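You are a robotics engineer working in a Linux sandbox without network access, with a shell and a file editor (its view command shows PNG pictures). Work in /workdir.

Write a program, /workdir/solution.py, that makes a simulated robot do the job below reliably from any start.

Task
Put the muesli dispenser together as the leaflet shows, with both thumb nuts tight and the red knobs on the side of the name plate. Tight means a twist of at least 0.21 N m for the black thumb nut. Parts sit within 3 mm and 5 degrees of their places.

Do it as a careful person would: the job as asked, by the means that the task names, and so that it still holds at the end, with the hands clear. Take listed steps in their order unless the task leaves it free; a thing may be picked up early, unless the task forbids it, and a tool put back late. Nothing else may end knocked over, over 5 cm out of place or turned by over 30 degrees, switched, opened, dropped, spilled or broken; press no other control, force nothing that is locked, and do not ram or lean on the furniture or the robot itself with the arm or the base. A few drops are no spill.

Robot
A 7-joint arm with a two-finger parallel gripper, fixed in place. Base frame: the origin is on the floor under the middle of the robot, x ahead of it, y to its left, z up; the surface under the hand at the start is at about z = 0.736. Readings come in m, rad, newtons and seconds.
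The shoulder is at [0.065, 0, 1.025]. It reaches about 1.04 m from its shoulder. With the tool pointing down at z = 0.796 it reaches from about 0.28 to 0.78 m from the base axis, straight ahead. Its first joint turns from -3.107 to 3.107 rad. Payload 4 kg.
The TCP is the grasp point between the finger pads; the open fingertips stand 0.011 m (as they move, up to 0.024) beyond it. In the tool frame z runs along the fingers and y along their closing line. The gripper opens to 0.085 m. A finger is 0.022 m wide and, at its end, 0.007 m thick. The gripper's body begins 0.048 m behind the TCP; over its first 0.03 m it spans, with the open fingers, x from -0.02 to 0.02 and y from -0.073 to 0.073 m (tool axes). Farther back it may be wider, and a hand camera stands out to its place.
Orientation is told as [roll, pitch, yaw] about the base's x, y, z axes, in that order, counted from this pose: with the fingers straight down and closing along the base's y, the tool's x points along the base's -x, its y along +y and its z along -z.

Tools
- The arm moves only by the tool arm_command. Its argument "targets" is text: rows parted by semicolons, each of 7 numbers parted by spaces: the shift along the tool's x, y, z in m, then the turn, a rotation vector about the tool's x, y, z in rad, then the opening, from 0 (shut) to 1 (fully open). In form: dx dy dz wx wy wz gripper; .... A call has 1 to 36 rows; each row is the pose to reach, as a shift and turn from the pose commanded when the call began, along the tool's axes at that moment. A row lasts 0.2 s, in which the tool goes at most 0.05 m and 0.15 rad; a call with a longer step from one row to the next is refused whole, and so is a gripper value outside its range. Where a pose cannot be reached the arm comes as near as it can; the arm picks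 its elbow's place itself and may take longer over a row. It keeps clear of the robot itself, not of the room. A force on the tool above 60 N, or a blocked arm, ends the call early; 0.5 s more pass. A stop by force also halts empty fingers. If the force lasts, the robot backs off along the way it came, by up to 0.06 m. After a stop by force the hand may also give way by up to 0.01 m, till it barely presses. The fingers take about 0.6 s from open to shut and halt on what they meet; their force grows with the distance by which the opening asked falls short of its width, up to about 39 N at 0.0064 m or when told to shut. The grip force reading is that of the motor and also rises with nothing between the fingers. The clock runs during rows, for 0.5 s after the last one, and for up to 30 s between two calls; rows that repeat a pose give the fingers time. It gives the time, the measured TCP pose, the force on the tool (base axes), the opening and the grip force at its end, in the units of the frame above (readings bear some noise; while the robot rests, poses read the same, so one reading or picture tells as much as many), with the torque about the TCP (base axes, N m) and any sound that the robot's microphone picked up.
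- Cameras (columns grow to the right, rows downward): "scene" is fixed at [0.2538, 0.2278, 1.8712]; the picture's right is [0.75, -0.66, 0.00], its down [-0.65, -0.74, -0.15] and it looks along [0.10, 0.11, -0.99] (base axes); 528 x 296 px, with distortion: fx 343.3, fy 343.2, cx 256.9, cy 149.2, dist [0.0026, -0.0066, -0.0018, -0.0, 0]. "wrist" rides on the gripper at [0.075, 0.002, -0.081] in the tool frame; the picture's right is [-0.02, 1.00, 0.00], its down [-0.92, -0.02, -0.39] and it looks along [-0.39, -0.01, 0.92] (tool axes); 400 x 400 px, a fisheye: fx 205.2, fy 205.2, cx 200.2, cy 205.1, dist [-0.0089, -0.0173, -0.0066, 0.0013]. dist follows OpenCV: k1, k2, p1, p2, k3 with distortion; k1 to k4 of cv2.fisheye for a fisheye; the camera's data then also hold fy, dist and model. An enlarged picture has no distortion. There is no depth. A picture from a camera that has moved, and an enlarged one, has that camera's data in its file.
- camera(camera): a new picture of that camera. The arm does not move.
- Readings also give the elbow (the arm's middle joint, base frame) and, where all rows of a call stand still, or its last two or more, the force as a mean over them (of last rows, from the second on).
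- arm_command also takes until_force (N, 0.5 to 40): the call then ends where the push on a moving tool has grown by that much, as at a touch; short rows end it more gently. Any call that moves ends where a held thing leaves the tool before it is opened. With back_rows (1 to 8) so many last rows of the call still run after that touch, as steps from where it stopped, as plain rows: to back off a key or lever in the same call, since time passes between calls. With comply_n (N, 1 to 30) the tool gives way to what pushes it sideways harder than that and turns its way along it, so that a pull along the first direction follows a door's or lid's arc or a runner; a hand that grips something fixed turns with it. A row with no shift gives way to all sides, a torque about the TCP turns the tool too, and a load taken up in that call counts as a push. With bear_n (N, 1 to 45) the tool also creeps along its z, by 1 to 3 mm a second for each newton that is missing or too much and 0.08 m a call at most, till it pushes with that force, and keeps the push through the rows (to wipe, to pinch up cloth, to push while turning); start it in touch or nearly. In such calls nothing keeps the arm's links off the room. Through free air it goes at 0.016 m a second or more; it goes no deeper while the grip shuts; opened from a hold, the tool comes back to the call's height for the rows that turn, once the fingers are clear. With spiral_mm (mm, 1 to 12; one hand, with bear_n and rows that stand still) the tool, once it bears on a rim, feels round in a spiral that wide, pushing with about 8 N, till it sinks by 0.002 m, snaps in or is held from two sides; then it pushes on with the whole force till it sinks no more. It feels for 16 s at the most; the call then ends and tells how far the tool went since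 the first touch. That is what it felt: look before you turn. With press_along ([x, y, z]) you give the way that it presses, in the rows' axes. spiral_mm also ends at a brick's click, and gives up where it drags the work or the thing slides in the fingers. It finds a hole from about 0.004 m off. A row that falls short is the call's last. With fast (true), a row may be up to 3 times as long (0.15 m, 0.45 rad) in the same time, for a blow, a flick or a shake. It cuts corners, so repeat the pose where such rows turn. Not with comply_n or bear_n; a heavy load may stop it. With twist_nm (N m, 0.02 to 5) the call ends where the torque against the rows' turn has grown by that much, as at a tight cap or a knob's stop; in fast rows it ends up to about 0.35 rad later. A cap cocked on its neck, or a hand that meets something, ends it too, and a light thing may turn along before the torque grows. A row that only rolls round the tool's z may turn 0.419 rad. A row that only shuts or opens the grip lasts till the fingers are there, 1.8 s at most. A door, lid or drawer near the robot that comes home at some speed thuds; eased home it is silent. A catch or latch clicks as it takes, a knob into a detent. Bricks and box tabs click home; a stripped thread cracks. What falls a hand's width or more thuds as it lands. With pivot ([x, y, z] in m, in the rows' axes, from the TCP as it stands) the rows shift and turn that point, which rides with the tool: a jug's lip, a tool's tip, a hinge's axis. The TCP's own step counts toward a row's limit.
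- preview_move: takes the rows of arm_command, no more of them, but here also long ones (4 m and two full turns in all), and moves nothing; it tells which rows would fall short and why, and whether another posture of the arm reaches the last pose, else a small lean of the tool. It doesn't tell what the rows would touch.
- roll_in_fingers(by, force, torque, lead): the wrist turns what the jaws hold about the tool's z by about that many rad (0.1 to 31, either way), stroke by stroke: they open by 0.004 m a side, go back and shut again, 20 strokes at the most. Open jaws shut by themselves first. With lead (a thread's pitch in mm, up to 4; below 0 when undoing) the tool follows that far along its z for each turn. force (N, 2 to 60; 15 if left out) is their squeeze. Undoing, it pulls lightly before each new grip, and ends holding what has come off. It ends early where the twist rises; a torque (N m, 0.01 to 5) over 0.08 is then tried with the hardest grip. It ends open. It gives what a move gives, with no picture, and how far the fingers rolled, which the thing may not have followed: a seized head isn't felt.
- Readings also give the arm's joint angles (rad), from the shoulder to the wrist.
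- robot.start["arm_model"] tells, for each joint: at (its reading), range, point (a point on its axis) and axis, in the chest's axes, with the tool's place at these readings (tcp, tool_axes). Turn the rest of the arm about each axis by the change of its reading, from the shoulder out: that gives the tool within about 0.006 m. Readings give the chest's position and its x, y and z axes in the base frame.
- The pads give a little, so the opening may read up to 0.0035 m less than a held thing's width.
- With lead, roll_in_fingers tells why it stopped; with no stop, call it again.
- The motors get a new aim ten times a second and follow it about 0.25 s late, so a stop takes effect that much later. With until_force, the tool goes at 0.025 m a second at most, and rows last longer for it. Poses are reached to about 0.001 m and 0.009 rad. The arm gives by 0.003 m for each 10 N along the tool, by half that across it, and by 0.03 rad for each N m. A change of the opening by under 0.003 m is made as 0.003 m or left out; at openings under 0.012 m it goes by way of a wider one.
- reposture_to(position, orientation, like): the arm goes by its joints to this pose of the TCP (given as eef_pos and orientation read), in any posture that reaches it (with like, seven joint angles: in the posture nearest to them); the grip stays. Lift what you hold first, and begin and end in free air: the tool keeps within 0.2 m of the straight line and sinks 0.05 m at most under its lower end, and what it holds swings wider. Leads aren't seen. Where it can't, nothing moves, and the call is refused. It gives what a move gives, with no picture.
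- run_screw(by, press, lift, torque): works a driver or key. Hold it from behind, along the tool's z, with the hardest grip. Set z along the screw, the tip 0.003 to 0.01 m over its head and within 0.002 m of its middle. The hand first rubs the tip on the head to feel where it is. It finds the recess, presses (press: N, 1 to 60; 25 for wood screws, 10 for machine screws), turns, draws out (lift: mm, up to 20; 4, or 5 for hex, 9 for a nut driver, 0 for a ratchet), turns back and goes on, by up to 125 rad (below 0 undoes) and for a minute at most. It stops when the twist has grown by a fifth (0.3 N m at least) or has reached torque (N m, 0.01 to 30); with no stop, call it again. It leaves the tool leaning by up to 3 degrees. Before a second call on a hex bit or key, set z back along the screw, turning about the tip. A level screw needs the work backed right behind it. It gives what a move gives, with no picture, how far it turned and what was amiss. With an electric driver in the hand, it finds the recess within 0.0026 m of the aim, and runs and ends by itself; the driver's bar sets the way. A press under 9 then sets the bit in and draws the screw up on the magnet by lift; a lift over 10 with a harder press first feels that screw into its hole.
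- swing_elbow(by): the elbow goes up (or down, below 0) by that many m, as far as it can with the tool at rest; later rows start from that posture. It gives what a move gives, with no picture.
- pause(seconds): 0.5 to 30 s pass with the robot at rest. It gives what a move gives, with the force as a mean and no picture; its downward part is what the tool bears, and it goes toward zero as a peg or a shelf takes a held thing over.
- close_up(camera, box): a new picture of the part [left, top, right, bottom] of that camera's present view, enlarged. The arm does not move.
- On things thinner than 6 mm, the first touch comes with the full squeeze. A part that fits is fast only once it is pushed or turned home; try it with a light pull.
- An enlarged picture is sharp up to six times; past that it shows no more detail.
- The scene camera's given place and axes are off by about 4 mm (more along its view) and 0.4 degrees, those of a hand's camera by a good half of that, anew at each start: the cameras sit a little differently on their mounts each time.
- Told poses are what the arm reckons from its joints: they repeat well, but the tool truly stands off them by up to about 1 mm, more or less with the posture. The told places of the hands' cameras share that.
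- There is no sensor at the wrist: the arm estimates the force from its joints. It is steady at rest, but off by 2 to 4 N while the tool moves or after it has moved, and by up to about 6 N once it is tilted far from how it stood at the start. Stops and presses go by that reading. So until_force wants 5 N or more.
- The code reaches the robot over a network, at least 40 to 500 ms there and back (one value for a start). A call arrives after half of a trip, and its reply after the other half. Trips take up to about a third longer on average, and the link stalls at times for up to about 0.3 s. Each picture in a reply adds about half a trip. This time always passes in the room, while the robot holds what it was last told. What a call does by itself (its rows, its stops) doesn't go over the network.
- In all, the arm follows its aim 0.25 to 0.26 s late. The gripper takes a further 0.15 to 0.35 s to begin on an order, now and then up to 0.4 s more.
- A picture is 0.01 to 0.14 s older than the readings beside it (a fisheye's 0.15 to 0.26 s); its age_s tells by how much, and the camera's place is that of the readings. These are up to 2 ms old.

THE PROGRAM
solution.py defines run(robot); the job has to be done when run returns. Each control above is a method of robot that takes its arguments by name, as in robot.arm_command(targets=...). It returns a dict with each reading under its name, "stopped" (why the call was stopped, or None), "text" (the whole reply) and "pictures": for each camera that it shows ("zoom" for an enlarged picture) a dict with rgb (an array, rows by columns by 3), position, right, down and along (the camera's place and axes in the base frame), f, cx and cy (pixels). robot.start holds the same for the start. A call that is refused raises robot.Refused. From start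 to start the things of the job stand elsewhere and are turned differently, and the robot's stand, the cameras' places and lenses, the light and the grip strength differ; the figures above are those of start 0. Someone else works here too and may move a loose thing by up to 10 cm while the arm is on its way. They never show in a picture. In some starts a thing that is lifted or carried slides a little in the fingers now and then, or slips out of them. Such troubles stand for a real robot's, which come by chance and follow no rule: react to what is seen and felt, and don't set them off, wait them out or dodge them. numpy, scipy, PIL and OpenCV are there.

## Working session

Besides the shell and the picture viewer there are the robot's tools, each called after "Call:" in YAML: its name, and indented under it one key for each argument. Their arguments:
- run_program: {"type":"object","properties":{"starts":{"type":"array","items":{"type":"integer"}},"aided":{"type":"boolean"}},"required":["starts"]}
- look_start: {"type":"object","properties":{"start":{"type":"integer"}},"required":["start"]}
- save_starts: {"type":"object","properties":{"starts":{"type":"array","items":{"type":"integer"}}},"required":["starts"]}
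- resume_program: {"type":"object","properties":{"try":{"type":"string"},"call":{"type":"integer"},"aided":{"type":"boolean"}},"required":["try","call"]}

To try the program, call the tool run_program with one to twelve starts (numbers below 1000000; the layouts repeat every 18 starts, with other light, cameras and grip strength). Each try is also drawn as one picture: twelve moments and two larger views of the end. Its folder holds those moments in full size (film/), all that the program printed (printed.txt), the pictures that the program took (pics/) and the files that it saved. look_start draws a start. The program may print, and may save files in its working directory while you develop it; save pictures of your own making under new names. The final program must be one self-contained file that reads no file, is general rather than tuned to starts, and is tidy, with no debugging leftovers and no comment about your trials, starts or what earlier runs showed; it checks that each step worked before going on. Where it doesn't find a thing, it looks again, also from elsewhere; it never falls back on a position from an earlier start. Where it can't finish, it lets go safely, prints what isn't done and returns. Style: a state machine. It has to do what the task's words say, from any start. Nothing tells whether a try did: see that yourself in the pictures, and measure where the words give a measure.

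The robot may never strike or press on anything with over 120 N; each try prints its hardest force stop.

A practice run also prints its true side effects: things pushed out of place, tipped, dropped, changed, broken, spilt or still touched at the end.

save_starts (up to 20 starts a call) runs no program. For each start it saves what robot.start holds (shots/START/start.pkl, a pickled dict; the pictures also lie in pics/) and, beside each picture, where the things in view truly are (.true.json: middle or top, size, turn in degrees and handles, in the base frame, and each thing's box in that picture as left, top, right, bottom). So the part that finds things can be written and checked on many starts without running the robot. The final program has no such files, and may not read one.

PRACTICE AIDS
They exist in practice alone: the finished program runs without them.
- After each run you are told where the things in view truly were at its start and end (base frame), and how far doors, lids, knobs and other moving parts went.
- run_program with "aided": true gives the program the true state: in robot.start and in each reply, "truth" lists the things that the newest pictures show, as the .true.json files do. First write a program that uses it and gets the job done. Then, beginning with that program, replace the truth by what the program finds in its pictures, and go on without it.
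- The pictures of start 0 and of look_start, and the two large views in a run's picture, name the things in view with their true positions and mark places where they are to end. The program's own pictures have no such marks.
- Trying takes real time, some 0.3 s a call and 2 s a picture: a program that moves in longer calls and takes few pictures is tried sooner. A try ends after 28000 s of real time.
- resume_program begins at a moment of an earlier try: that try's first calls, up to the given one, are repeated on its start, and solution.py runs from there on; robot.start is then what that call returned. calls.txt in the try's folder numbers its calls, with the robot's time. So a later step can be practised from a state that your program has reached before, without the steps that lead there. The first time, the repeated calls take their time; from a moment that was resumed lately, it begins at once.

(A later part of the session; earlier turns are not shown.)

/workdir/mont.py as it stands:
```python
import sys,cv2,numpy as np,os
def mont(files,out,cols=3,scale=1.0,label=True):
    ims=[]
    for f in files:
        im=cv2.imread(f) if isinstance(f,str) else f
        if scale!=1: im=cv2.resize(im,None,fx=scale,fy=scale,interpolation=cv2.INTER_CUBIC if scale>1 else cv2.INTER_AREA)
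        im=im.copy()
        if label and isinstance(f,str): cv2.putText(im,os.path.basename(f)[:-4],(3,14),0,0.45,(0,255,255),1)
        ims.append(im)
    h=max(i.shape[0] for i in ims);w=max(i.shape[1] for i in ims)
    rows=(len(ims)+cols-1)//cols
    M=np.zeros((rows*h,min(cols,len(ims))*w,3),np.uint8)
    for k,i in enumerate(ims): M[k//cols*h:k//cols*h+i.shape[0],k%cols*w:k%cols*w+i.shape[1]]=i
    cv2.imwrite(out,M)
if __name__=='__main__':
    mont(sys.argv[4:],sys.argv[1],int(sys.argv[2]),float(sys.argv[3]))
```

```bash
cd /workdir; cat src/h_job.py
```

```text
# ------------------------------------------------------------------- the job

TABLE_ABOUT = 0.74
IN_HAND = (1.5 * MM, 0.3 * MM, 0.7 * MM, 0.7 * DEG, 3 * DEG, 0.2 * DEG, 0)
SLID = (6 * MM, 0.3 * MM, 6 * MM, 1.5 * DEG, 8 * DEG, 0.2 * DEG, 0)
SEATED = (1 * MM, 1 * MM, 0.3 * MM, 0.2 * DEG, 0.2 * DEG, 1 * DEG, 0)
STANDING = (1.5 * MM, 1.5 * MM, 0.5 * MM, 0, 0, 0.5 * DEG, 0)
LOOSE = (4 * MM, 4 * MM, 4 * MM, 0.1, 0.1, 0.1, 0)
NUDGES = np.vstack([(0, 0), circle(1.3, 6)[[0, 3, 1, 4, 2, 5]], circle(2.3, 12)[1::2]])
CLOCKWISE, TIGHT = -1, 0.28
MOST_ERRANDS, MOST_TROUBLES = 9, 16


class Trouble(Exception):
    """A step did not go as planned."""


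@dataclass
class Errand:
    """One part is taken in a grip, to its seat (turned into a like pose) or to a spot on the table."""
    part: Body
    grip: Grip
    turned: np.ndarray = None
    spot: np.ndarray = None
    misses: int = 0
    height: float = 0.0


class Job:
    """A state machine: each state is a method that gives the next state, or None at the end."""

    def __init__(self, robot):
        self.arm = Arm(robot)
        self.room = Room(TABLE_ABOUT)
        self.steps = leaflet_steps()
        self.built = {"base": np.eye(4)}
        self.grips = {}
        self.errand = self.load = self.gripped = self.focus = None
        self.views = []
        self.errands = self.troubles = 0

    def run(self):
        state = self.unfold
        while state:
            try:
                state = self.enter(state)
            except (Trouble, self.arm.robot.Refused) as trouble:
                print(f"{state.__name__}: {trouble}")
                self.troubles += 1
                state = None if state == self.finish else self.recover if self.troubles < MOST_TROUBLES else self.finish
        print("Not done: " + ", ".join(step.name for step in self.steps) if self.steps else "The dispenser is put together.")

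    def enter(self, state):
        return state()

    # ---- what is known

    @property
    def step(self):
        return self.steps[0]

    @property
    def scale(self):
        return self.room.stand.size * MM

    @property
    def part(self):
        return self.errand.part

    @property
    def grip(self):
        return self.errand.grip

    @property
    def entry(self):
        """The height over its seat at which the part of the present step is still free."""
        return self.step.entry * self.scale + 4 * MM

    def held(self):
        return self.load.at(self.arm.pose @ self.load.pose)

    def seat(self):
        """Where the part of the present step belongs."""
        return self.room.stand.pose @ self.built[self.step.support] @ frame(np.array(self.step.seat) * self.scale)

    def seats(self):
        turns = WHEEL_TURNS if self.step.kind == "wheel" else (0,)
        return [self.seat() @ frame(rotation=turn(Y * angle * DEG)) for angle in turns]

    def aim(self, x=0.0, y=0.0, z=0.0, tilt=(0, 0, 0)):
        """A pose for the load, set off from its seat; after each miss the aim lies a little elsewhere."""
        nudge = NUDGES[self.errand.misses] * self.step.play * MM
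        return raised(self.seat() @ frame((*nudge, 0)) @ self.errand.turned @ frame((x, y, 0), turn(tilt)), z)

    def tool_for(self, pose):
        return pose @ inverse(self.load.pose)

    def missing(self):
        kinds = [step.kind for step in self.steps]
        for body in self.room.loose:
            kinds.remove(body.kind)
        return kinds

    def middle_bearing(self):
        """The scene camera looks at the middle of the work."""
        eye = told_pose(self.arm.lenses["scene"].data)
        return bearing_of(eye[:3, 3] + eye[:3, 2] * (self.room.table - eye[2, 3]) / eye[2, 2])[0]

    # ---- moving

    def expect(self, stopped, goal):
        distance, angle = gap_between(self.arm.pose, goal)
        if stopped or distance > 5 * MM or angle > 2.5 * DEG:
            raise Trouble(stopped or "the arm fell short")

    def move(self, goal, **options):
        self.expect(self.arm.line(goal, **options), goal)

    def travel(self, goal):
        arm = self.arm
        legs = self.room.route(arm.pose, goal, arm.opening, self.load)
        if legs is None:
            raise Trouble("there is no free way")
        pace = 0.7 if self.load else 1.0
        rows = [pose for leg in legs if max(gap_between(leg[0], leg[-1])) > 1e-4 for pose in paced(leg, pace)]
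        self.expect(arm.follow(rows + [goal] * 2), goal)

    def touch(self, goal, speed, force=8):
        """Go toward the goal; tells whether something was met on the way."""
        stopped = self.arm.line(goal, speed=speed, rest=0, until_force=force)
        if self.load and not self.holds():
            raise Trouble("the part left the fingers")
        return bool(stopped)

    def holds(self):
        return self.arm.opening > 1 * MM and abs(self.arm.opening - self.grip.width) < 5 * MM

    def lookout(self, bearing, radius, height=0.39, lean=15 * DEG, spin=0.0):
        room = self.room
        pose = within_reach(pose_of([bearing, radius, room.table + height, 0, -lean, spin]))
        for _ in range(12):
            if room.free_space(pose, self.arm.opening, room.bodies(), limit=0.04) < 0.03:
                pose = within_reach(raised(pose, 0.02))
        return pose

    def let_go(self):
        arm = self.arm
        self.part.pose, self.load = self.held().pose, None
        self.room.loose.append(self.part)
        arm.grip(self.grip.gape)
        self.move(within_reach(shifted(arm.pose, way_out(arm.pose) * 0.05)), speed=0.06)

    # ---- looking

    def views_of(self, body):
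        views = [self.arm.look(body.point(sight[:3]), sight[3] * body.size * MM) for sight in KINDS[body.kind].sights]
        return [view for view in views if view]

    def look_down(self, outward):
        spot = (self.arm.pose @ self.arm.eye)[:3, 3] * (1, 1, 0) + UP * self.room.table
        return self.arm.look(spot + unit((spot - SHOULDER) * (1, 1, 0)) * outward, 0.23)

    def chart(self):
        if self.focus is not None:
            return Chart(self.views, self.room.table, self.focus, 0.3)
        return Chart(self.views, self.room.table, np.mean([view.pose[:3, 3] for view in self.views], 0), 0.64)

    def fit_stand(self, views, others):
        room = self.room
        stand = room.stand.at(raised(room.stand.pose, room.table - room.stand.position[2]))
        fit = Fit(stand, views, room.bodies(but=room.stand) + others, stand.pose, STANDING, 4 * MM, 0.8 * MM)
        if fit.count > 40:
            if fit.share < 0.35:
                raise Trouble("the base is not where it was")
            room.stand = fit.body

    def fit_load(self, views):
        """Find how the part sits in the fingers, near to how it was gripped or else slid."""
        tool, others = self.arm.pose, self.room.bodies()
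        pinch, held = tool @ self.grip.pinch, self.load.at(tool @ self.gripped)
        fit = Fit(held, views, others, pinch, IN_HAND, 4 * MM, 0.7 * MM)
        if fit.share < 0.75:
            slides = [pinch @ frame((0, 0, out * MM), turn(Y * angle * DEG))
                      for out, angle in ((0, 0), (6, 0), (0, 7), (0, -7), (0, 18), (0, -18))]
            slid = max((Fit(held.at(slide @ inverse(pinch) @ held.pose), views, others, slide, SLID, 8 * MM, 0.7 * MM)
                        for slide in slides), key=lambda other: other.share)
            if slid.share > fit.share + (0.3 if held.shape.glossy else 0.12):
                fit, self.gripped = slid, inverse(tool) @ slid.body.pose
        if fit.share < 0.3:
            raise Trouble("the part is not seen in the fingers")
        self.load = fit.body.at(inverse(tool) @ fit.body.pose)

    def measure(self):
        """Look at the load and the stand; gives the load's height over its seat."""
        views = self.views_of(self.held())
        self.fit_load(views)
        self.fit_stand(views, [self.held()])
        return self.height()

    def height(self):
        return self.held().position[2] - self.seat()[2, 3]

    # ---- choosing an errand

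    def direct_errand(self, parts):
        for seat in self.seats():
            best, bound = None, math.inf
            for part in parts:
                plan = self.room.transfer(part, seat, self.entry, self.grips[part.kind], bound)
                if plan:
                    bound, grip, part.pose, left = plan
                    best = Errand(part, grip, turned=inverse(self.seat()) @ left)
            if best:
                return best
        return None

    def errand_aside(self, part, onward):
        """An errand to a free spot; with onward, to one from which the part can go on to its seat."""
        room, obstacles, grips = self.room, self.room.bodies(but=part), self.grips[part.kind]
        takers = room.workable(part, APPROACH, grips, obstacles, 8)
        leavers = (room.workable(part.at(seat), self.entry, grips, obstacles, 6) for seat in self.seats())
        leavers = next(filter(None, leavers), []) if onward and takers else []
        for spot in room.spots(part) if takers and (leavers or not onward) else ():
            best, bound = None, math.inf
            for yaw in np.arange(0, 2 * math.pi, 30 * DEG)[:1 if KINDS[part.kind].copies > 12 else None]:
                there = part.at(upright(spot, yaw) @ resting(part).pose)
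                later = min([grip.cost + room.stance(grip, there, APPROACH, obstacles)[0] for grip in leavers], default=0)
                plan = later < bound and room.transfer(part, there.pose, APPROACH, takers, bound - later)
                if plan:
                    bound, best = plan[0] + later, plan
            if best:
                part.pose = best[2]
                return Errand(part, best[1], spot=best[3])
        return None

    def errand_for_room(self, part):
        """An errand that takes a loose neighbour out of the hand's way."""
        room, obstacles, grips = self.room, self.room.bodies(but=part), self.grips[part.kind]
        if not room.workable(part, APPROACH, grips, obstacles, 1):
            for neighbour in sorted(room.loose, key=lambda body: norm(body.centre - part.centre))[1:5]:
                obstacles.remove(neighbour)
                if room.workable(part, APPROACH, grips, obstacles, 1):
                    return self.errand_aside(neighbour, False)
        return None

    # ---- states: finding things

    def unfold(self):
        arm = self.arm
        arm.line(within_reach(raised(arm.pose, max(self.room.table + 0.39 - arm.pose[2, 3], 0))), speed=0.2)
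        if arm.joints[1] < 0 or abs(arm.joints[2]) > 0.6:
            arm.reposture(self.lookout(self.middle_bearing(), 0.45))
        return self.survey

    def survey(self):
        self.views, self.focus = [], None
        middle = self.middle_bearing() + (0, 7, -7)[self.troubles % 3] * DEG
        for radius, lean, bearings, outwards in ((0.6, 15, (55, 33, 11, -11, -33, -55), (0.04, 0.26)),
                                                 (0.35, 0, (-51, -17, 17, 51), (-0.02,))):
            for bearing in bearings:
                self.travel(self.lookout(middle + bearing * DEG, radius, lean=lean * DEG))
                self.views += filter(None, map(self.look_down, outwards))
        return self.review if self.grips else self.find_base

    def find_base(self):
        room, chart = self.room, self.chart()
        base = Body("base", SHAPES["base"], frame(), 0.96)
        fits = best_fits(chart.places(base, yaws_for(base), 3, []), self.views, [], (*ON_TABLE[:2], 0.01, 0, 0, 0.1, 0.04))
        if not fits:
            raise Trouble("the base is not in sight")
        room.stand = fits[0].body
        facing = self.middle_bearing() - math.pi / 2 + np.arange(-45, 45, 1.2) * DEG
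        places = [place for size in np.arange(0.83, 1.04, 0.025) for place in
                  chart.places(Body("leaflet", SHAPES["leaflet"], frame(), size), facing, 1, [])]
        fits = best_fits(sorted(places, key=lambda place: -place[0])[:3], self.views, [room.stand], (*ON_TABLE[:6], 0.02))
        room.leaflet = fits[0].body if fits else None
        return self.calibrate

    def calibrate(self):
        room, views = self.room, []
        bearing, radius = bearing_of(room.stand.position)
        for spin, height, lean, inward in ((2.4, 0.27, 0, 0), (1.3, 0.22, 0.3, 0.1), (0, 0.36, 0.1, 0),
                                           (-1.3, 0.22, 0, 0.03), (-2.4, 0.26, 0.4, 0.1)):
            self.travel(self.lookout(bearing, min(radius - inward, 0.58), height, lean, spin))
            views += self.views_of(room.stand)
        calibrate(self.arm.lenses["wrist"], [room.stand], views + nearest_views(self.views, room.stand, 4), [])
        room.table = room.stand.position[2]
        if room.leaflet:
            fits = best_fits([(1, room.leaflet.at(raised(room.leaflet.pose, room.table - room.leaflet.position[2])))],
                             self.views, [room.stand], (*ON_TABLE[:6], 0.02))
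            room.leaflet = fits[0].body if fits else room.leaflet
        self.grips = {kind: grips_for(kind, room.stand.size) for kind in KINDS}
        return self.find_parts

    def look_about(self):
        self.views = []
        bearing, radius = bearing_of(self.focus)
        for aside, inward in ((-0.09, 0.12), (0, 0), (0.09, 0.12)):
            self.travel(self.lookout(bearing + aside / radius, np.clip(radius - inward, 0.33, 0.62)))
            self.views += filter(None, [self.arm.look(self.focus * (1, 1, 0) + UP * self.room.table, 0.23)])
        return self.review

    def review(self):
        """Forget the parts that are no longer where they were, and follow the stand if it was moved."""
        room = self.room
        for body in [room.stand] + room.loose:
            others = room.bodies(but=body)
            fit = Fit(body, nearest_views(self.views, body, 3), others, body.pose, SEATED, 3 * MM, 2 * MM)
            if fit.count > 30 and fit.share < 0.45:
                if body is room.stand:
                    stand = resting(body)
                    fits = best_fits(self.chart().places(stand, yaws_for(stand), 3, []), self.views, others)
                    room.stand = fits[0].body if fits else body
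                else:
                    room.loose.remove(body)
        return self.find_parts

    def find_parts(self):
        room, chart = self.room, self.chart()
        for kind in ("deck", "pan", "grate", "hopper", "lid", "chute", "wheel", "nut"):
            if kind in self.missing():
                body = resting(Body(kind, SHAPES[kind], frame(), room.stand.size))
                for fit in best_fits(chart.places(body, yaws_for(body), 5, room.bodies()), self.views, room.bodies()):
                    apart = all(norm(fit.body.centre - other.centre) > 0.03 for other in room.loose)
                    if kind in self.missing() and apart and clearance(fit.body, room.bodies()) > -2 * MM:
                        room.loose.append(fit.body)
        room.note_top()
        if self.missing() and self.focus is not None:
            return self.survey
        if self.missing() and self.troubles < 2:
            raise Trouble("not in sight: " + ", ".join(self.missing()))
        return self.choose

    # ---- states: taking a part

    def choose(self):
        self.errands += 1
        if not self.steps or self.errands > MOST_ERRANDS:
            return self.finish
        parts = sorted((body for body in self.room.loose if body.kind == self.step.kind),
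                       key=lambda body: norm(body.centre - self.seat()[:3, 3]))
        self.focus = parts[0].centre if parts else None
        if parts and clearance(parts[0].at(self.seat()), parts[:1]) < 0.01:
            parts = parts[:1]
        errands = itertools.chain([self.direct_errand(parts)], (self.errand_aside(part, True) for part in parts),
                                  map(self.errand_for_room, parts))
        self.errand = next(filter(None, errands), None)
        if not self.errand:
            raise Trouble(f"there is no way to take the {self.step.name}")
        self.focus = self.part.centre
        return self.approach

    def approach(self):
        room, part, views = self.room, self.part, []
        freedom = ON_TABLE if part.corners()[:, 2].min() < room.table + 3 * MM else LOOSE
        for height in (OVERVIEW, APPROACH):
            tool = part.pose @ self.grip.pose
            self.travel(within_reach(shifted(tool, way_out(tool) * height)))
            if height == OVERVIEW:
                self.arm.raise_elbow()
                self.arm.grip(self.grip.gape)
            fresh = self.views_of(part)
            views += fresh
            fit = max((Fit(part.at(part.seat((0, 0, 0), angle * DEG)), views, room.bodies(but=part),
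                           frame(part.position), freedom, 4 * MM, 0.8 * MM)
                       for angle in ((0, 90) if part.kind == "chute" else (0,))), key=lambda other: other.share)
            if Fit(fit.body, fresh, room.bodies(but=part), fit.body.pose, SEATED, 2 * MM, 1.5 * MM).share < 0.45:
                raise Trouble(f"the {part.kind} is not where it was")
            turned, part.pose = gap_between(fit.body.pose, part.pose)[1], fit.body.pose
            if turned > 45 * DEG:
                return self.choose
        return self.grasp

    def grasp(self):
        arm, tool = self.arm, self.part.pose @ self.grip.pose
        self.move(shifted(tool, way_out(tool) * 0.03), rest=0)
        self.move(tool, speed=0.025, until_force=10)
        arm.grip(0)
        if not self.holds():
            raise Trouble("the fingers missed")
        self.room.loose.remove(self.part)
        self.gripped = frame((inverse(arm.pose) @ tool)[:3, 3] * (1, 0, 1)) @ inverse(self.grip.pose)
        self.load = self.part.at(self.gripped)
        return self.lift

    def lift(self):
        self.move(raised(self.arm.pose, APPROACH), speed=0.08)
        self.fit_load(self.views_of(self.held()))
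        return self.bring if self.errand.spot is None else self.set_down

    def set_down(self):
        spot = self.errand.spot
        self.travel(self.tool_for(raised(spot, 0.03)))
        self.fit_load(self.views_of(self.held()))
        if not self.touch(self.tool_for(raised(spot, 4 * MM)), 0.025):
            self.touch(self.tool_for(raised(spot, -1 * MM)), 0.006)
        self.let_go()
        self.part.pose = spot
        return self.choose

    # ---- states: fitting a part

    def bring(self):
        self.travel(within_reach(self.tool_for(self.aim(z=self.entry + HOVER))))
        return self.align

    def align(self):
        arm = self.arm
        for attempt in range(6):
            low = self.measure() < self.entry + 4 * MM
            miss = np.linalg.norm((self.held().corners() - self.load.at(self.aim()).corners())[:, :2], axis=1).max()
            if low and miss < (0.4 * self.step.play + 0.15 * attempt) * MM:
                return self.start_thread if self.step.kind == "nut" else self.insert
            # The arm makes no very short moves, so each correction goes by way of a pose higher up.
            above, goal = (self.tool_for(self.aim(z=self.entry + more)) for more in (8 * MM, 0))
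            self.expect(arm.follow(paced([arm.pose, above], 0.2) + paced([above, goal], 0.15) + [goal]), goal)
        raise Trouble("the part does not line up")

    def insert(self):
        for x, y, z, *tilt in CORNER_FIRST if self.step.kind == "pan" else ((0, 0, 3, 0, 0),):
            met = self.touch(self.tool_for(self.aim(x * MM, y * MM, z * self.scale, np.array([*tilt, 0]) * DEG)), 0.015)
        if not met or self.height() < 5 * MM:
            self.touch(self.tool_for(self.aim(z=-0.7 * MM)), 0.006)
        return self.release if self.measure() < 2.7 * MM else self.retry

    def retry(self):
        self.move(raised(self.arm.pose, max(self.entry - self.height(), 4 * MM)), speed=0.04)
        if self.errand.misses + 1 == len(NUDGES):
            raise Trouble("the part does not go home")
        self.errand.misses += 1
        return self.align

    def stroke(self, direction):
        """Swing the hand about the stud as far as it is free to go; clockwise, it sinks with the thread."""
        errand, aims = self.errand, []
        lead = THREAD_PITCH * self.scale / (2 * math.pi) if direction == CLOCKWISE else 0
        for angle in np.arange(0, 3.3, 0.1):
            aim = self.aim(z=max(errand.height - lead * angle, 0), tilt=UP * direction * angle)
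            tool = self.tool_for(aim)
            if aims and (strain(tool) > 0.6 or direction * polar_of(tool)[5] > 1.6
                         or self.room.free_space(tool, self.grip.gape, self.room.bodies(), limit=2 * MM) < 0):
                break
            aims.append(aim)
        tools = [self.tool_for(aim) for aim in aims]
        self.expect(self.arm.follow(paced([self.arm.pose] + tools, 1.0)), tools[-1])
        reached = inverse(self.seat()) @ aims[-1]
        errand.turned, errand.height = frame(rotation=reached[:3, :3]), reached[2, 3]
        return 0.1 * (len(aims) - 1)

    def start_thread(self):
        """Press the nut on the stud, turn it, and try with a light pull whether the thread has taken."""
        errand, turned = self.errand, self.errand.turned
        self.touch(self.tool_for(self.aim(z=self.entry - 8 * MM)), 0.005, force=6)
        errand.height = self.height()
        self.stroke(CLOCKWISE)
        self.move(self.tool_for(self.aim(z=errand.height + 1 * MM)), speed=0.005)
        if not self.touch(self.tool_for(self.aim(z=errand.height + 6 * MM)), 0.004, force=6):
            errand.turned = turned
            return self.retry
        self.move(self.tool_for(self.aim(z=errand.height + 0.5 * MM)), speed=0.005)
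        return self.tighten

    def tighten(self):
        """Turn till the fingers slip on the nut; the twist that goes when they open is the nut's."""
        arm, turned = self.arm, 0.0
        for _ in range(60):
            twist = arm.torque[2]
            arm.grip(self.grip.width + 0.012)
            if twist - arm.torque[2] > TIGHT and turned > 20:
                self.load = self.load.at(inverse(arm.pose) @ self.seat())
                return self.release
            if turned > 60:
                break
            self.stroke(-CLOCKWISE)
            arm.grip(0)
            if not self.holds():
                raise Trouble("the nut left its stud")
            turned += self.stroke(CLOCKWISE)
        raise Trouble("the nut does not get tight")

    def release(self):
        self.let_go()
        return self.check

    def check(self):
        room, part, views = self.room, self.part, self.views_of(self.part)
        self.fit_stand(views, [])
        seat, others = self.seat(), room.bodies(but=part)
        home = seat @ self.errand.turned
        free = Fit(part, views, others, part.pose, LOOSE, 4 * MM, 0.8 * MM)
        fit = Fit(part.at(home), views, others, home, SEATED, 2 * MM, 0.8 * MM)
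        if fit.share < free.share - (0.3 if part.shape.glossy else 0.08):
            fit = free
        part.pose = nearest_likeness(part.kind, fit.body.pose, seat)
        distance, angle = gap_between(part.pose, seat)
        if part.kind == "wheel":
            angle = norm(shortest_turn(part.pose[:3, 1], seat[:3, 1]))
        if fit.share < 0.3 or distance > 2.5 * MM or angle > 4 * DEG:
            raise Trouble(f"the {self.step.name} is not in its place")
        room.loose.remove(part)
        local = inverse(room.stand.pose) @ part.pose
        self.built[self.step.name] = upright((*local[:2, 3], (inverse(room.stand.pose) @ seat)[2, 3]), yaw_of(local))
        room.stand = room.stand.joined(part)
        self.steps.pop(0)
        self.errands, self.errand = 0, None
        return self.choose

    # ---- states: when something went wrong, and the end

    def recover(self):
        arm = self.arm
        if self.load and self.holds() and self.errand.spot is None:
            self.errand.spot = self.part.pose
            if not self.touch(within_reach(raised(arm.pose, APPROACH)), 0.025, force=10):
                return self.set_down
        if self.load:
            self.focus = arm.pose[:3, 3]
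        self.empty_hand()
        return self.survey if self.focus is None else self.look_about

    def empty_hand(self):
        """Lower what is held till it rests, open the fingers and draw them up."""
        arm = self.arm
        if self.load and self.holds():
            arm.line(raised(arm.pose, self.room.table - self.held().corners()[:, 2].min()), speed=0.025, until_force=8)
        self.load = None
        if arm.asked == 0:
            arm.grip(self.grip.gape)
        arm.line(within_reach(shifted(arm.pose, way_out(arm.pose) * APPROACH)), speed=0.025, until_force=15)

    def finish(self):
        self.empty_hand()
        self.travel(self.lookout(self.middle_bearing() + 0.9, 0.38, 0.45))


def run(robot):
    Job(robot).run()
```

```bash
cd /workdir; cat dev/hook.py dev/lib.py dev/pl.py dev/ih.py dev/sub.py
```

```text
# ================= development hooks (not part of the final program)
import pickle, time, traceback
np.set_printoptions(suppress=True, precision=1, linewidth=200)
_log = open('log.txt', 'w')
_S = dict(calls=0, truth={}, n=0, job=None, state='', rec=[], pics={}, known={}, inhand=None)
MOST_CALLS = 900
class _Stop(BaseException): pass
def L(*a): print(*a, file=_log); _log.flush()
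def _watch(truth):
    job = _S['job']
    for t in truth:
        k = t['name'].split()[-1]; c = np.array(t['centre']); _S['truth'].setdefault(k, []).append((_S['calls'], t))
        known = _S['known'].setdefault(k, [])
        if job and job.load and job.load.kind == k and norm(job.held().centre - c) < 0.25 and all(norm(c - o) > 0.004 for o in known): continue
        if all(norm(c - o) > 0.004 for o in known):
            if job and job.grips and _S['state'] not in ('release', 'check', 'set_down'): L('## NEWPLACE', k, c * 1e3, 'yaw', t['yaw'], 'tilt', t['tilt'], 'call', _S['calls'])
            known.append(c)
class _R:
    def __init__(s, r): s.r = r; s.Refused = r.Refused; s.start = r.start
    def __getattr__(s, k):
        f = getattr(s.r, k)
        def g(**kw):
            _S['calls'] += 1
            if _S['calls'] > MOST_CALLS: raise _Stop()
            try: r = f(**kw)
            except s.r.Refused as e:
                L('   REFUSED', k, e); raise
            _watch(r.get('truth') or [])
            if 'eef_pos' in r:
                opts = {a: b for a, b in kw.items() if a not in ('targets', 'like', 'position', 'orientation')}
                extra = {a: b for a, b in r.items() if not a.startswith('stopped') and a not in ('time', 'eef_pos', 'orientation', 'wrist_force', 'mean force', 'torque', 'gripper_width', 'gripper_force', 'joint angles', 'elbow', 'stopped', 'text', 'pictures', 'truth', "joints allow a turn about the tool's z of", 'chest position', 'chest axes')}
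                q = r['joint angles']
                L('   c%d t%.0f %s' % (_S['calls'], r['time'], k[:4]), *opts.values(), np.array(r['eef_pos']) * 1e3, 'F', np.array(r['wrist_force']).round(), 'Tz %.2f' % r['torque'][2], 'w%.1f g%.0f' % (r['gripper_width'] * 1e3, r['gripper_force']), 'q3567', np.array([q[2], q[4], q[5], q[6]]), 'STOP ' + str(r['stopped'])[8:60] if r['stopped'] else '', 'EXTRA ' + str(extra)[:200] if extra else '')
            return r
        return g
def _overlay(v, b, others):
    im = np.ascontiguousarray(v.image[:, :, ::-1].astype('u1'))
    ol = Outline(v, b, others)
    if len(ol):
        ol.match(0.001); P, g, t, sp, _ = ol.misses(0.0004)
        for u, tt in zip(v.project(P)[0], t): cv2.circle(im, tuple(int(x) for x in u * 8), 6, (0, 200, 0) if tt > 0.12 else (255, 0, 255), -1, cv2.LINE_AA, 3)
    return im
def _true(b):
    c = [(n, t) for n, t in _S['truth'].get(b.kind, [])[-12:] if n >= _S['calls'] - 3]
    if not c: return ''
    mid = b.point(SHAPES[b.kind].centre)
    t = min(c[::-1], key=lambda e: norm(mid - e[1]['centre']) > 0.02)[1]
    return 'true %s tilt %s/%.1f yaw %.1f' % (((mid - t['centre']) * 1e3).round(1), t['tilt'], lean_of(b.pose) / DEG, wrap(yaw_of(b.pose) / DEG - t['yaw'], 360 / KINDS[b.kind].copies))
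_view_init = View.__init__
def _vi(s, picture, lens, hand):
    _view_init(s, picture, lens, hand); s.call = _S['calls']
    if lens.name != 'above':
        _S['pics'][s.call] = dict({k: v for k, v in picture.items() if k != 'rgb'}, png=cv2.imencode('.png', picture['rgb'])[1], tool=hand.pose, width=_S['job'].arm.opening, cam=lens.name, truth=[t for v in _S['truth'].values() for n, t in v[-6:] if n >= _S['calls'] - 3])
View.__init__ = _vi
_fit_init = Fit.__init__
def _fi(s, body, views, others, *a, **k):
    _fit_init(s, body, views, others, *a, **k)
    if _S['state'] in QUIET or not views or (a[1] == SLID and not np.allclose(a[0], _S['job'].arm.pose @ _S['job'].grip.pinch)): return
    d = inverse(body.pose) @ s.body.pose
    L('  fit%d %s %.2f/%d moved' % (_S['n'], body.kind, s.share, s.count), d[:3, 3] * 1e3, turn_vector(d[:3, :3]) / DEG, _true(s.body), 'slid' if a[1] == SLID else '')
    cv2.imwrite('f%03d.jpg' % _S['n'], np.hstack([_overlay(v, s.body, others) for v in views[-3:] if v.lens.name == 'wrist']), [1, 88]); _S['n'] += 1
Fit.__init__ = _fi
QUIET = ('find_base', 'find_parts', 'calibrate', 'review')
_measure = Job.measure
def _me(s):
    g = s.gripped; h = _measure(s); off = inverse(s.aim()) @ s.held().pose
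    L('  OFF', off[:3, 3] * 1e3, turn_vector(off[:3, :3]) / DEG, 'SLID' if s.gripped is not g else ''); return h
Job.measure = _me
def _b(b): return b and (b.kind, b.pose, b.size)
def _enter(s, state):
    _S['job'] = s; _S['state'] = state.__name__; r = s.room
    L('== %s [%s] call %d cpu %.0f' % (state.__name__, s.steps[0].name if s.steps else '', _S['calls'], time.process_time()))
    _S['rec'].append(dict(state=state.__name__, call=_S['calls'], left=len(s.steps), table=r.table, stand=_b(r.stand), leaflet=_b(r.leaflet), loose=[_b(b) for b in r.loose], load=_b(s.load), gripped=s.gripped, pinch=s.errand and s.grip.pinch, built=dict(s.built), error=s.arm.lenses['wrist'].error, mount=s.arm.mount, focus=s.focus, top=r.known_top))
    if state.__name__ == 'approach': L('  grip', s.part.kind, 'cost %.2f w %.1f' % (s.grip.cost, s.grip.width * 1e3), 'polar %s' % (polar_of(s.part.pose @ s.grip.pose) / (DEG, MM, MM, DEG, DEG, DEG)).round(), 'ASIDE' if s.errand.spot is not None else '')
    name = s.steps and s.step.name; seat = s.steps and s.grips and inverse(r.stand.pose) @ s.seat(); part = s.errand and s.part
    try: return state()
    except Exception as e:
        L('!! TROUBLE', state.__name__, name, e); raise
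    finally:
        if state.__name__ == 'check':
            off = inverse(r.stand.pose @ seat) @ part.pose; L('  CHECK', name, off[:3, 3] * 1e3, turn_vector(off[:3, :3]) / DEG)
Job.enter = _enter
_run = run
def run(robot):
    t0 = time.time(); _watch(robot.start.get('truth') or [])
    try: _run(_R(robot))
    except (Exception, _Stop): L(traceback.format_exc()); print(traceback.format_exc()[-300:])
    L('END real %.0f' % (time.time() - t0))
    pickle.dump(dict(rec=_S['rec'], pics=_S['pics'], truth=_S['truth']), open('rec.pkl', 'wb'))
import glob,pickle,sys,time,os
os.environ.setdefault('OPENBLAS_NUM_THREADS','1')
sys.path.insert(0,'/workdir')
from mont import mont
for f in sorted(glob.glob('/workdir/src/*.py')): exec(compile(open(f).read(),f,'exec'))
np.set_printoptions(suppress=True,precision=3,linewidth=200)
def overlay(v,bodies,others=(),k=1.5,dist=0.001):
    im=cv2.resize(v.image[:,:,::-1].astype('u1'),None,fx=k,fy=k,interpolation=cv2.INTER_CUBIC)
    for b in bodies:
        ol=Outline(v,b,[o for o in list(bodies)+list(others) if o is not b])
        if len(ol):
            ol.match(dist); P,g,t,sp,_=ol.misses(dist*0.4)
            for u,tt in zip(v.project(P)[0],t): cv2.circle(im,tuple(int(x) for x in ((u+0.5)*k-0.5)*8),8,(0,200,0) if tt>0.12 else (255,0,255),-1,cv2.LINE_AA,3)
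    return im
def truth_body(t,size=None,z0=None):
    k=t['name'].split()[-1]; L=dict(base=310,pan=220,grate=208,deck=306,chute=58,wheel=41,hopper=100,lid=104,nut=28,leaflet=455)[k]
    b=Body(k,SHAPES[k],upright([*t['centre'][:2],z0 or t['foot_top_z'][0]],t['yaw']*DEG),size or t['size'][0]/L/MM)
    if k=='wheel': b.pose=b.seat((0,13,18.3))
    return b
class Rec:
    def __init__(s,name):
        d=pickle.load(open(f'/workdir/runs/{name}/rec.pkl','rb')); s.rec=d['rec']; s.pics=d['pics']; s.d=d
        s.lens=Lens('wrist',{}); s.lens.error=s.rec[-1]['error']
    def view(s,c):
        p=s.pics[c]; v=View(dict(p,rgb=cv2.imdecode(p['png'],1)),s.lens if p['cam']=='wrist' else Lens('scene',{}),hand_at(p['tool'],p['width'])); v.call=c; return v
    def views(s,state,k=0):
        i=[j for j,r in enumerate(s.rec) if r['state']==state][k]; hi=s.rec[i+1]['call'] if i+1<len(s.rec) else 1e9
        return [s.view(c) for c in s.pics if s.rec[i]['call']<c<=hi]
    def at(s,state,k=0): return [r for r in s.rec if r['state']==state][k]
def B(t): return t and Body(t[0],SHAPES[t[0]],t[1],t[2])
from lib import *
import json
def layout(n):
    T={}
    for f in glob.glob(f'/workdir/shots/{n}/pics/*.true.json'):
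        d=json.load(open(f)); d=d if isinstance(d,list) else d['things']
        for t in d: T[(t['name'],tuple(t['centre']))]=t
    T=list(T.values()); base=truth_body([t for t in T if 'base' in t['name']][0])
    room=Room(base.position[2]); room.stand=base
    for t in T:
        if 'leaf' in t['name']: room.leaflet=truth_body(t,z0=room.table)
        elif 'base' not in t['name']: room.loose.append(truth_body(t,base.size,room.table))
    if room.leaflet is None:
        for f in glob.glob(f'/workdir/runs/00[67]_start{n}/data.pkl'):
            for p in pickle.load(open(f,'rb'))['pics']:
                for t in p['truth'] or []:
                    if 'leaf' in t['name']: room.leaflet=truth_body(t,z0=room.table)
    return room
if __name__=='__main__':
  for n in map(int,sys.argv[1:]):
    room=layout(n); built={'base':np.eye(4)}; out=[]; t0=time.time(); sc=room.stand.size*MM
    for st in leaflet_steps():
        built[st.name]=built[st.support]@frame(np.array(st.seat)*sc); seat=room.stand.pose@built[st.name]
        grips=grips_for(st.kind,room.stand.size); rise=st.entry*sc+4*MM
        parts=[p for p in room.loose if p.kind==st.kind]
        ok=next(filter(None,([q for q in [(room.transfer(p,seat@frame(rotation=turn(Y*a*DEG)),rise,grips),p) for p in parts] if q[0]] for a in (WHEEL_TURNS if st.kind=="wheel" else (0,)))),[])
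        if ok:
            pl,part=min(ok,key=lambda p:p[0][0]); tool=pl[2]@pl[1].pose; load=part.at(inverse(pl[1].pose)); room.loose.remove(part)
            r=room.route(raised(tool,APPROACH),within_reach(raised(pl[3]@pl[1].pose,rise+HOVER)),pl[1].width,load)
            out.append('%s %.1f/%d%s'%(st.kind[:2],pl[0],round(180-lean_of(tool)/DEG),'' if r else 'NOROUTE'))
        elif parts:
            part=parts[0]; ob=room.bodies(but=part); room.loose.remove(part)
            out.append('%s NO(%d,%d)'%(st.kind[:2].upper(),sum(room.stance(g,part,APPROACH,ob)[1] is not None for g in grips),sum(room.stance(g,part.at(seat),rise,ob)[1] is not None for g in grips)))
        else: out.append('-')
        room.stand=room.stand.joined(Body(st.kind,SHAPES[st.kind],seat,room.stand.size))
    print(n,'L' if room.leaflet else ' ',' '.join(out),'t%.0f'%(time.time()-t0),flush=True)
from lib import *
import lib
def stand_of(r):
    s=B(r['stand'])
    for n,p in r['built'].items():
        if n!='base': s=s.joined(Body(n.split()[-1],SHAPES[n.split()[-1]],s.pose@p,s.size))
    return s
def cases(names,kinds):
    out=[]
    for nm in names:
        R=Rec(nm)
        for i,r in enumerate(R.rec[:-1]):
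            if r['load'] and r['load'][0] in kinds and r['state'] in('lift','align','set_down'):
                cs=[c for c in R.pics if r['call']<c<=R.rec[i+1]['call']]; groups=[]
                for c in cs:
                    if groups and groups[-1][-1]==c-1: groups[-1].append(c)
                    else: groups.append([c])
                for g in groups[:3]:
                    p=R.pics[g[-1]]; held=B(r['load']).at(p['tool']@r['gripped'])
                    ts=[t for t in p['truth'] if t['name'].split()[-1]==held.kind and norm(held.centre-t['centre'])<0.03]
                    if ts: out.append((nm[-3:]+' c%d'%g[0],[R.view(c) for c in g],held,p['tool']@r['pinch'],[stand_of(r)]+[B(b) for b in r['loose']],ts[-1]))
    return out
if __name__=='__main__':
  for kind in sys.argv[1:]:
    C=cases([f'015_start{n}' for n in range(108,116)],[kind]); print(kind,len(C))
    def rep(tag,bs,sh=0):
        e=np.array([(b.centre-c[5]['centre'])@c[3][:3,:3]*1e3 for b,c in zip(bs,C)]); tl=np.array([lean_of(b.pose)/DEG-c[5]['tilt'] for b,c in zip(bs,C)])
        print('%-26s rms'%tag,np.sqrt((e**2).mean(0)).round(1),'max',np.abs(e).max(0).round(1),'tilt %.1f %.1f'%(np.sqrt((tl**2).mean()),np.abs(tl).max()),'share',np.percentile(sh,[0,25,50]).round(2),flush=True)
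    rep('gripped',[c[2] for c in C])
    for T,P,roll,w in ((60,1,0.7,4),(12,2,0.7,4),(4,2,0.7,4),(12,2,2,8),(4,2,2,8)):
        lib.TELLING,lib.POWER=T,P
        fs=[Fit(c[2],c[1],c[4],c[3],(1.5*MM,.3*MM,.7*MM,roll*DEG,3*DEG,.2*DEG,0),w*MM) for c in C]; rep(str((T,P,roll,w)),[f.body for f in fs],[f.share for f in fs])
def sub(p,a,b):
    p='/workdir/'+p; s=open(p).read(); assert s.count(a)==1,(p,s.count(a),a); open(p,'w').write(s.replace(a,b,1))
def between(p,a,b,new):
    p='/workdir/'+p; s=open(p).read(); i=s.index(a); j=s.index(b,i+1) if b else len(s); open(p,'w').write(s[:i]+new+s[j:])
```

View /workdir/start0/pics/000_scene.png

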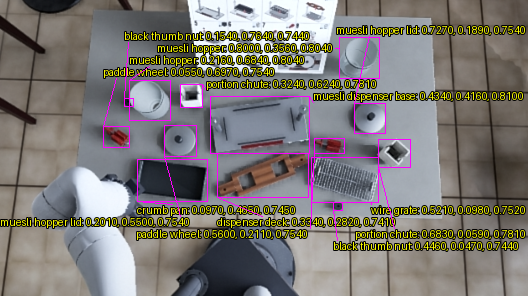

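```bash
cd /workdir; ls runs | tail -20; ls runs/015_start108 | head -20; grep -n "start_thread" runs/015_start108/log.txt; n=$(grep -n "== start_thread" runs/015_start108/log.txt | head -1 | cut -d: -f1); sed -n $((n-25)),$((n+40))p runs/015_start108/log.txt | sed -e 's/  */ /g' | cut -c1-200
```

```text
008_start5
009_start0
009_start2
009_start5
010_start0
010_start2
010_start5
011_start5
012_start5
013_start5
014_start18
014_start23
015_start108
015_start109
015_start110
015_start111
015_start112
015_start113
015_start114
015_start115
calls.txt
f000.jpg
f001.jpg
f002.jpg
f003.jpg
f004.jpg
f005.jpg
f006.jpg
f007.jpg
f008.jpg
f009.jpg
f010.jpg
f011.jpg
f012.jpg
f013.jpg
f014.jpg
f015.jpg
f016.jpg
f017.jpg
f018.jpg
229:== start_thread [left nut] call 203 cpu 49
357:== start_thread [right nut] call 314 cpu 55
359:!! TROUBLE start_thread right nut the part left the fingers
 c186 t287 arm_ [446.9 46.7 793.9] F [ 0. -1. 1.] Tz 0.16 w45.1 g0 q3567 [-0.1 0.1 0.5 -0.1] 
 c187 t289 arm_ 10 [446.1 47. 763.9] F [-1. -0. 1.] Tz 0.10 w45.1 g0 q3567 [-0.1 0.1 0.4 -0.1] 
 c188 t291 arm_ [446.3 47. 764.2] F [-1. -0. 1.] Tz 0.10 w27.3 g34 q3567 [-0.1 0.1 0.4 -0.1] 
== lift [left nut] call 188 cpu 48
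 c189 t293 arm_ [446.4 47. 824.6] F [-0. 0. -2.] Tz 0.02 w27.3 g34 q3567 [-0.1 0.1 0.6 -0.1] 
 fit69 nut 1.00/146 moved [ 0. 1.3 -0.8] [ 1.5 -0.1 -0. ] true [-0.8 -0.3 -0.4] tilt 0/1.4 yaw -3.6 
== bring [left nut] call 191 cpu 48
## NEWPLACE nut [321. 490. 924.] yaw -10.0 tilt 2 call 192
 c192 t300 arm_ [320.4 489.5 944.1] F [-1. -2. 0.] Tz -0.03 w27.3 g33 q3567 [-0.4 0.3 1.2 -0.1] 
== align [left nut] call 192 cpu 48
 fit70 nut 1.00/146 moved [ 0.1 1.4 -1. ] [ 1.6 -0. -0. ] true [-0.9 -1.1 -0.4] tilt 2/0.3 yaw -2.9 
 fit71 base 0.83/774 moved [ 0. -0.5 0.1] [-0. -0. -0.2] true [-0.5 -0.2 1.1] tilt 0/0.0 yaw -0.3 
 OFF [ 0.5 1.3 38.5] [-0.3 -0.2 0.4] 
 c195 t304 arm_ [320.6 490.7 917.9] F [0. 0. 1.] Tz 0.08 w27.3 g34 q3567 [-0.4 0.3 1.1 -0.1] 
 fit72 nut 1.00/142 moved [ 0. 1.4 -0.8] [ 1.7 -0. 0. ] true [-0.6 -0.9 0.4] tilt 1/0.3 yaw -3.5 
 fit73 base 0.82/677 moved [-0.1 -0.3 0.2] [-0. -0. 0.] true [-0.7 -0.4 1.2] tilt 0/0.0 yaw -0.3 
 OFF [ 0.6 -0.1 12.2] [ 0.1 0.2 -0.2] 
 c198 t306 arm_ [321.9 489.6 917.8] F [-0. -0. 1.] Tz 0.11 w25.9 g33 q3567 [-0.4 0.3 1.1 -0.1] 
 fit74 nut 1.00/130 moved [ 0.1 0.4 -0.8] [ 0.7 0.1 -0. ] true [-0.3 -0.9 0.2] tilt 2/0.8 yaw -0.5 
 fit75 base 0.80/668 moved [0. 0.2 0.2] [-0. -0. -0.] true [-0.6 -0.3 1.2] tilt 0/0.0 yaw -0.3 
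 OFF [-0.5 -0.5 12. ] [-0.7 -0.3 -0.1] 
 c201 t309 arm_ [321.1 489.4 917.9] F [-1. -1. 0.] Tz 0.02 w25.9 g34 q3567 [-0.4 0.3 1.2 -0.1] 
 fit76 nut 1.00/138 moved [ 0.1 0.6 -1. ] [ 0.4 0.1 -0. ] true [-1.1 -1.5 -0.6] tilt 2/0.7 yaw -0.1 
 fit77 base 0.80/687 moved [ 0.1 -0.2 0.3] [-0. -0. 0.] true [-0.6 -0.4 1.3] tilt 0/0.0 yaw -0.3 
 OFF [-0.1 0.2 12.1] [-0.6 0.3 0.2] 
== start_thread [left nut] call 203 cpu 49
 c204 t312 arm_ 6 [320.8 489.5 911.9] F [-2. -5. 4.] Tz -0.01 w25.9 g34 q3567 [-0.4 0.3 1.2 -0.1] 
 c205 t316 arm_ [320.2 490.7 911.4] F [-3. -1. 5.] Tz 0.14 w25.9 g34 q3567 [ 0. -0. 1.1 -1.5] 
 c206 t317 arm_ [320.2 490.7 911.4] F [-3. 1. 2.] Tz 0.16 w25.9 g34 q3567 [ 0. -0. 1.1 -1.5] 
 c207 t320 arm_ 6 [320.2 490.7 911.4] F [-0. 0. 1.] Tz 0.16 w25.9 g34 q3567 [ 0. -0. 1.1 -1.5] STOP in row 6: the force on the tool changed by as much a 
 c208 t321 arm_ [320.2 490.6 911.4] F [-1. 3. -1.] Tz 0.17 w25.9 g34 q3567 [ 0. -0. 1.1 -1.5] 
== tighten [left nut] call 208 cpu 49
 c209 t323 arm_ [320.2 490.6 911.4] F [-0. -0. 1.] Tz 0.15 w38.9 g0 q3567 [ 0. -0. 1.1 -1.5] 
 c210 t329 arm_ [322.2 488.5 912.5] F [-0. -0. 1.] Tz -0.07 w38.9 g0 q3567 [-0.7 0.5 1.2 1.2] 
 c211 t331 arm_ [322.6 489.4 912.8] F [ 1. 1. -1.] Tz -0.04 w25.9 g34 q3567 [-0.7 0.5 1.2 1.2] 
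 c212 t336 arm_ [319.1 491. 912.4] F [-2. 1. 2.] Tz 0.04 w25.7 g34 q3567 [ 0.1 -0. 1.2 -1.5] 
 c213 t338 arm_ [320.7 488.4 911.1] F [-1. -1. -0.] Tz -0.01 w38.9 g0 q3567 [ 0.1 -0. 1.2 -1.5] 
 c214 t344 arm_ [320.8 490.6 910.7] F [-1. -1. -0.] Tz 0.18 w38.9 g0 q3567 [-0.7 0.5 1.2 1.2] 
 c215 t346 arm_ [320.3 490.9 910.4] F [-1. -0. -0.] Tz 0.09 w25.9 g34 q3567 [-0.7 0.5 1.2 1.2] 
 c216 t352 arm_ [321.7 490. 909.8] F [2. 3. 0.] Tz 0.03 w25.9 g34 q3567 [ 0. -0. 1.1 -1.5] 
 c217 t354 arm_ [321.9 489.3 911. ] F [-2. -0. 0.] Tz -0.10 w38.9 g0 q3567 [ 0. -0. 1.1 -1.5] 
 c218 t359 arm_ [320.3 489.8 909.8] F [-1. -1. 1.] Tz -0.09 w38.9 g0 q3567 [-0.7 0.5 1.2 1.2] 
 c219 t361 arm_ [320.8 490.2 910.3] F [0. 1. 0.] Tz -0.05 w25.9 g34 q3567 [-0.7 0.5 1.2 1.2] 
 c220 t367 arm_ [321.2 490.2 909.6] F [2. 1. 1.] Tz -0.09 w25.9 g33 q3567 [ 0.1 -0. 1.1 -1.5] 
 c221 t369 arm_ [321.1 489.2 909.5] F [-1. -0. 1.] Tz 0.04 w38.9 g0 q3567 [ 0.1 -0. 1.2 -1.5] 
 c222 t375 arm_ [320.3 489.9 909.6] F [-1. -1. 1.] Tz -0.05 w38.9 g0 q3567 [-0.7 0.5 1.2 1.2] 
 c223 t376 arm_ [320.7 490.3 909.8] F [1. 1. 1.] Tz -0.13 w25.9 g34 q3567 [-0.7 0.5 1.2 1.2] 
 c224 t382 arm_ [321.2 490.1 909. ] F [1. 4. 0.] Tz 0.01 w25.9 g34 q3567 [ 0.1 -0. 1.1 -1.5] 
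 c225 t384 arm_ [321.2 490.1 908.9] F [-0. 0. -0.] Tz 0.00 w38.9 g0 q3567 [ 0.1 -0. 1.1 -1.5] 
 c226 t390 arm_ [320.1 488.6 909. ] F [-2. -2. 1.] Tz 0.13 w38.9 g0 q3567 [-0.7 0.5 1.2 1.2] 
 c227 t392 arm_ [321.3 490.2 909.4] F [0. 1. 0.] Tz -0.02 w25.9 g34 q3567 [-0.7 0.5 1.2 1.2] 
 c228 t398 arm_ [320.6 490.3 908.9] F [1. 3. 0.] Tz 0.05 w25.9 g34 q3567 [ 0.1 -0.1 1.1 -1.5] 
 c229 t400 arm_ [320.2 488.5 908.2] F [-0. -1. 1.] Tz -0.08 w38.9 g0 q3567 [ 0.1 -0.1 1.1 -1.5] 
 c230 t405 arm_ [321.4 489.7 908.7] F [-0. -1. -1.] Tz 0.01 w38.9 g0 q3567 [-0.7 0.5 1.2 1.2] 
 c231 t407 arm_ [321.4 489.9 908.7] F [ 0. -0. -0.] Tz 0.02 w25.9 g34 q3567 [-0.7 0.5 1.2 1.2] 
 c232 t413 arm_ [320.2 490.6 908.1] F [-3. 2. 2.] Tz -0.07 w25.9 g34 q3567 [ 0.1 -0.1 1.1 -1.5] 
 c233 t415 arm_ [320.8 489.4 908.3] F [ 1. 0. -0.] Tz 0.00 w38.9 g0 q3567 [ 0.1 -0. 1.1 -1.5] 
 c234 t421 arm_ [320.6 490.2 907.3] F [-1. -0. -1.] Tz -0.08 w38.9 g0 q3567 [-0.7 0.5 1.2 1.2] 
 c235 t422 arm_ [320.6 490.4 907.5] F [-1. 1. -1.] Tz -0.07 w25.9 g34 q3567 [-0.7 0.5 1.2 1.2] 
 c236 t428 arm_ [321.5 489.9 906.8] F [-2. 2. 0.] Tz -0.05 w25.9 g34 q3567 [ 0.1 -0.1 1.1 -1.5] 
 c237 t430 arm_ [321.7 489.6 906.6] F [ 0. -0. 0.] Tz -0.08 w38.9 g0 q3567 [ 0.1 -0. 1.1 -1.5] 
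 c238 t436 arm_ [320.7 489.3 907.7] F [-0. -1. 0.] Tz -0.15 w38.9 g0 q3567 [-0.7 0.5 1.2 1.2] 
 c239 t438 arm_ [321. 490.1 907.7] F [2. 1. 0.] Tz -0.05 w25.9 g34 q3567 [-0.7 0.5 1.2 1.2] 
 c240 t443 arm_ [321. 490.2 907.1] F [1. 3. 0.] Tz 0.09 w25.9 g34 q3567 [ 0.1 -0. 1.1 -1.5] 
 c241 t445 arm_ [320.6 488.7 907. ] F [-1. 0. -1.] Tz -0.19 w38.9 g0 q3567 [ 0.1 -0. 1.1 -1.5] 
 c242 t451 arm_ [320.3 490.7 906.8] F [ 0. -1. -0.] Tz -0.04 w38.9 g0 q3567 [-0.7 0.5 1.2 1.2] 
```

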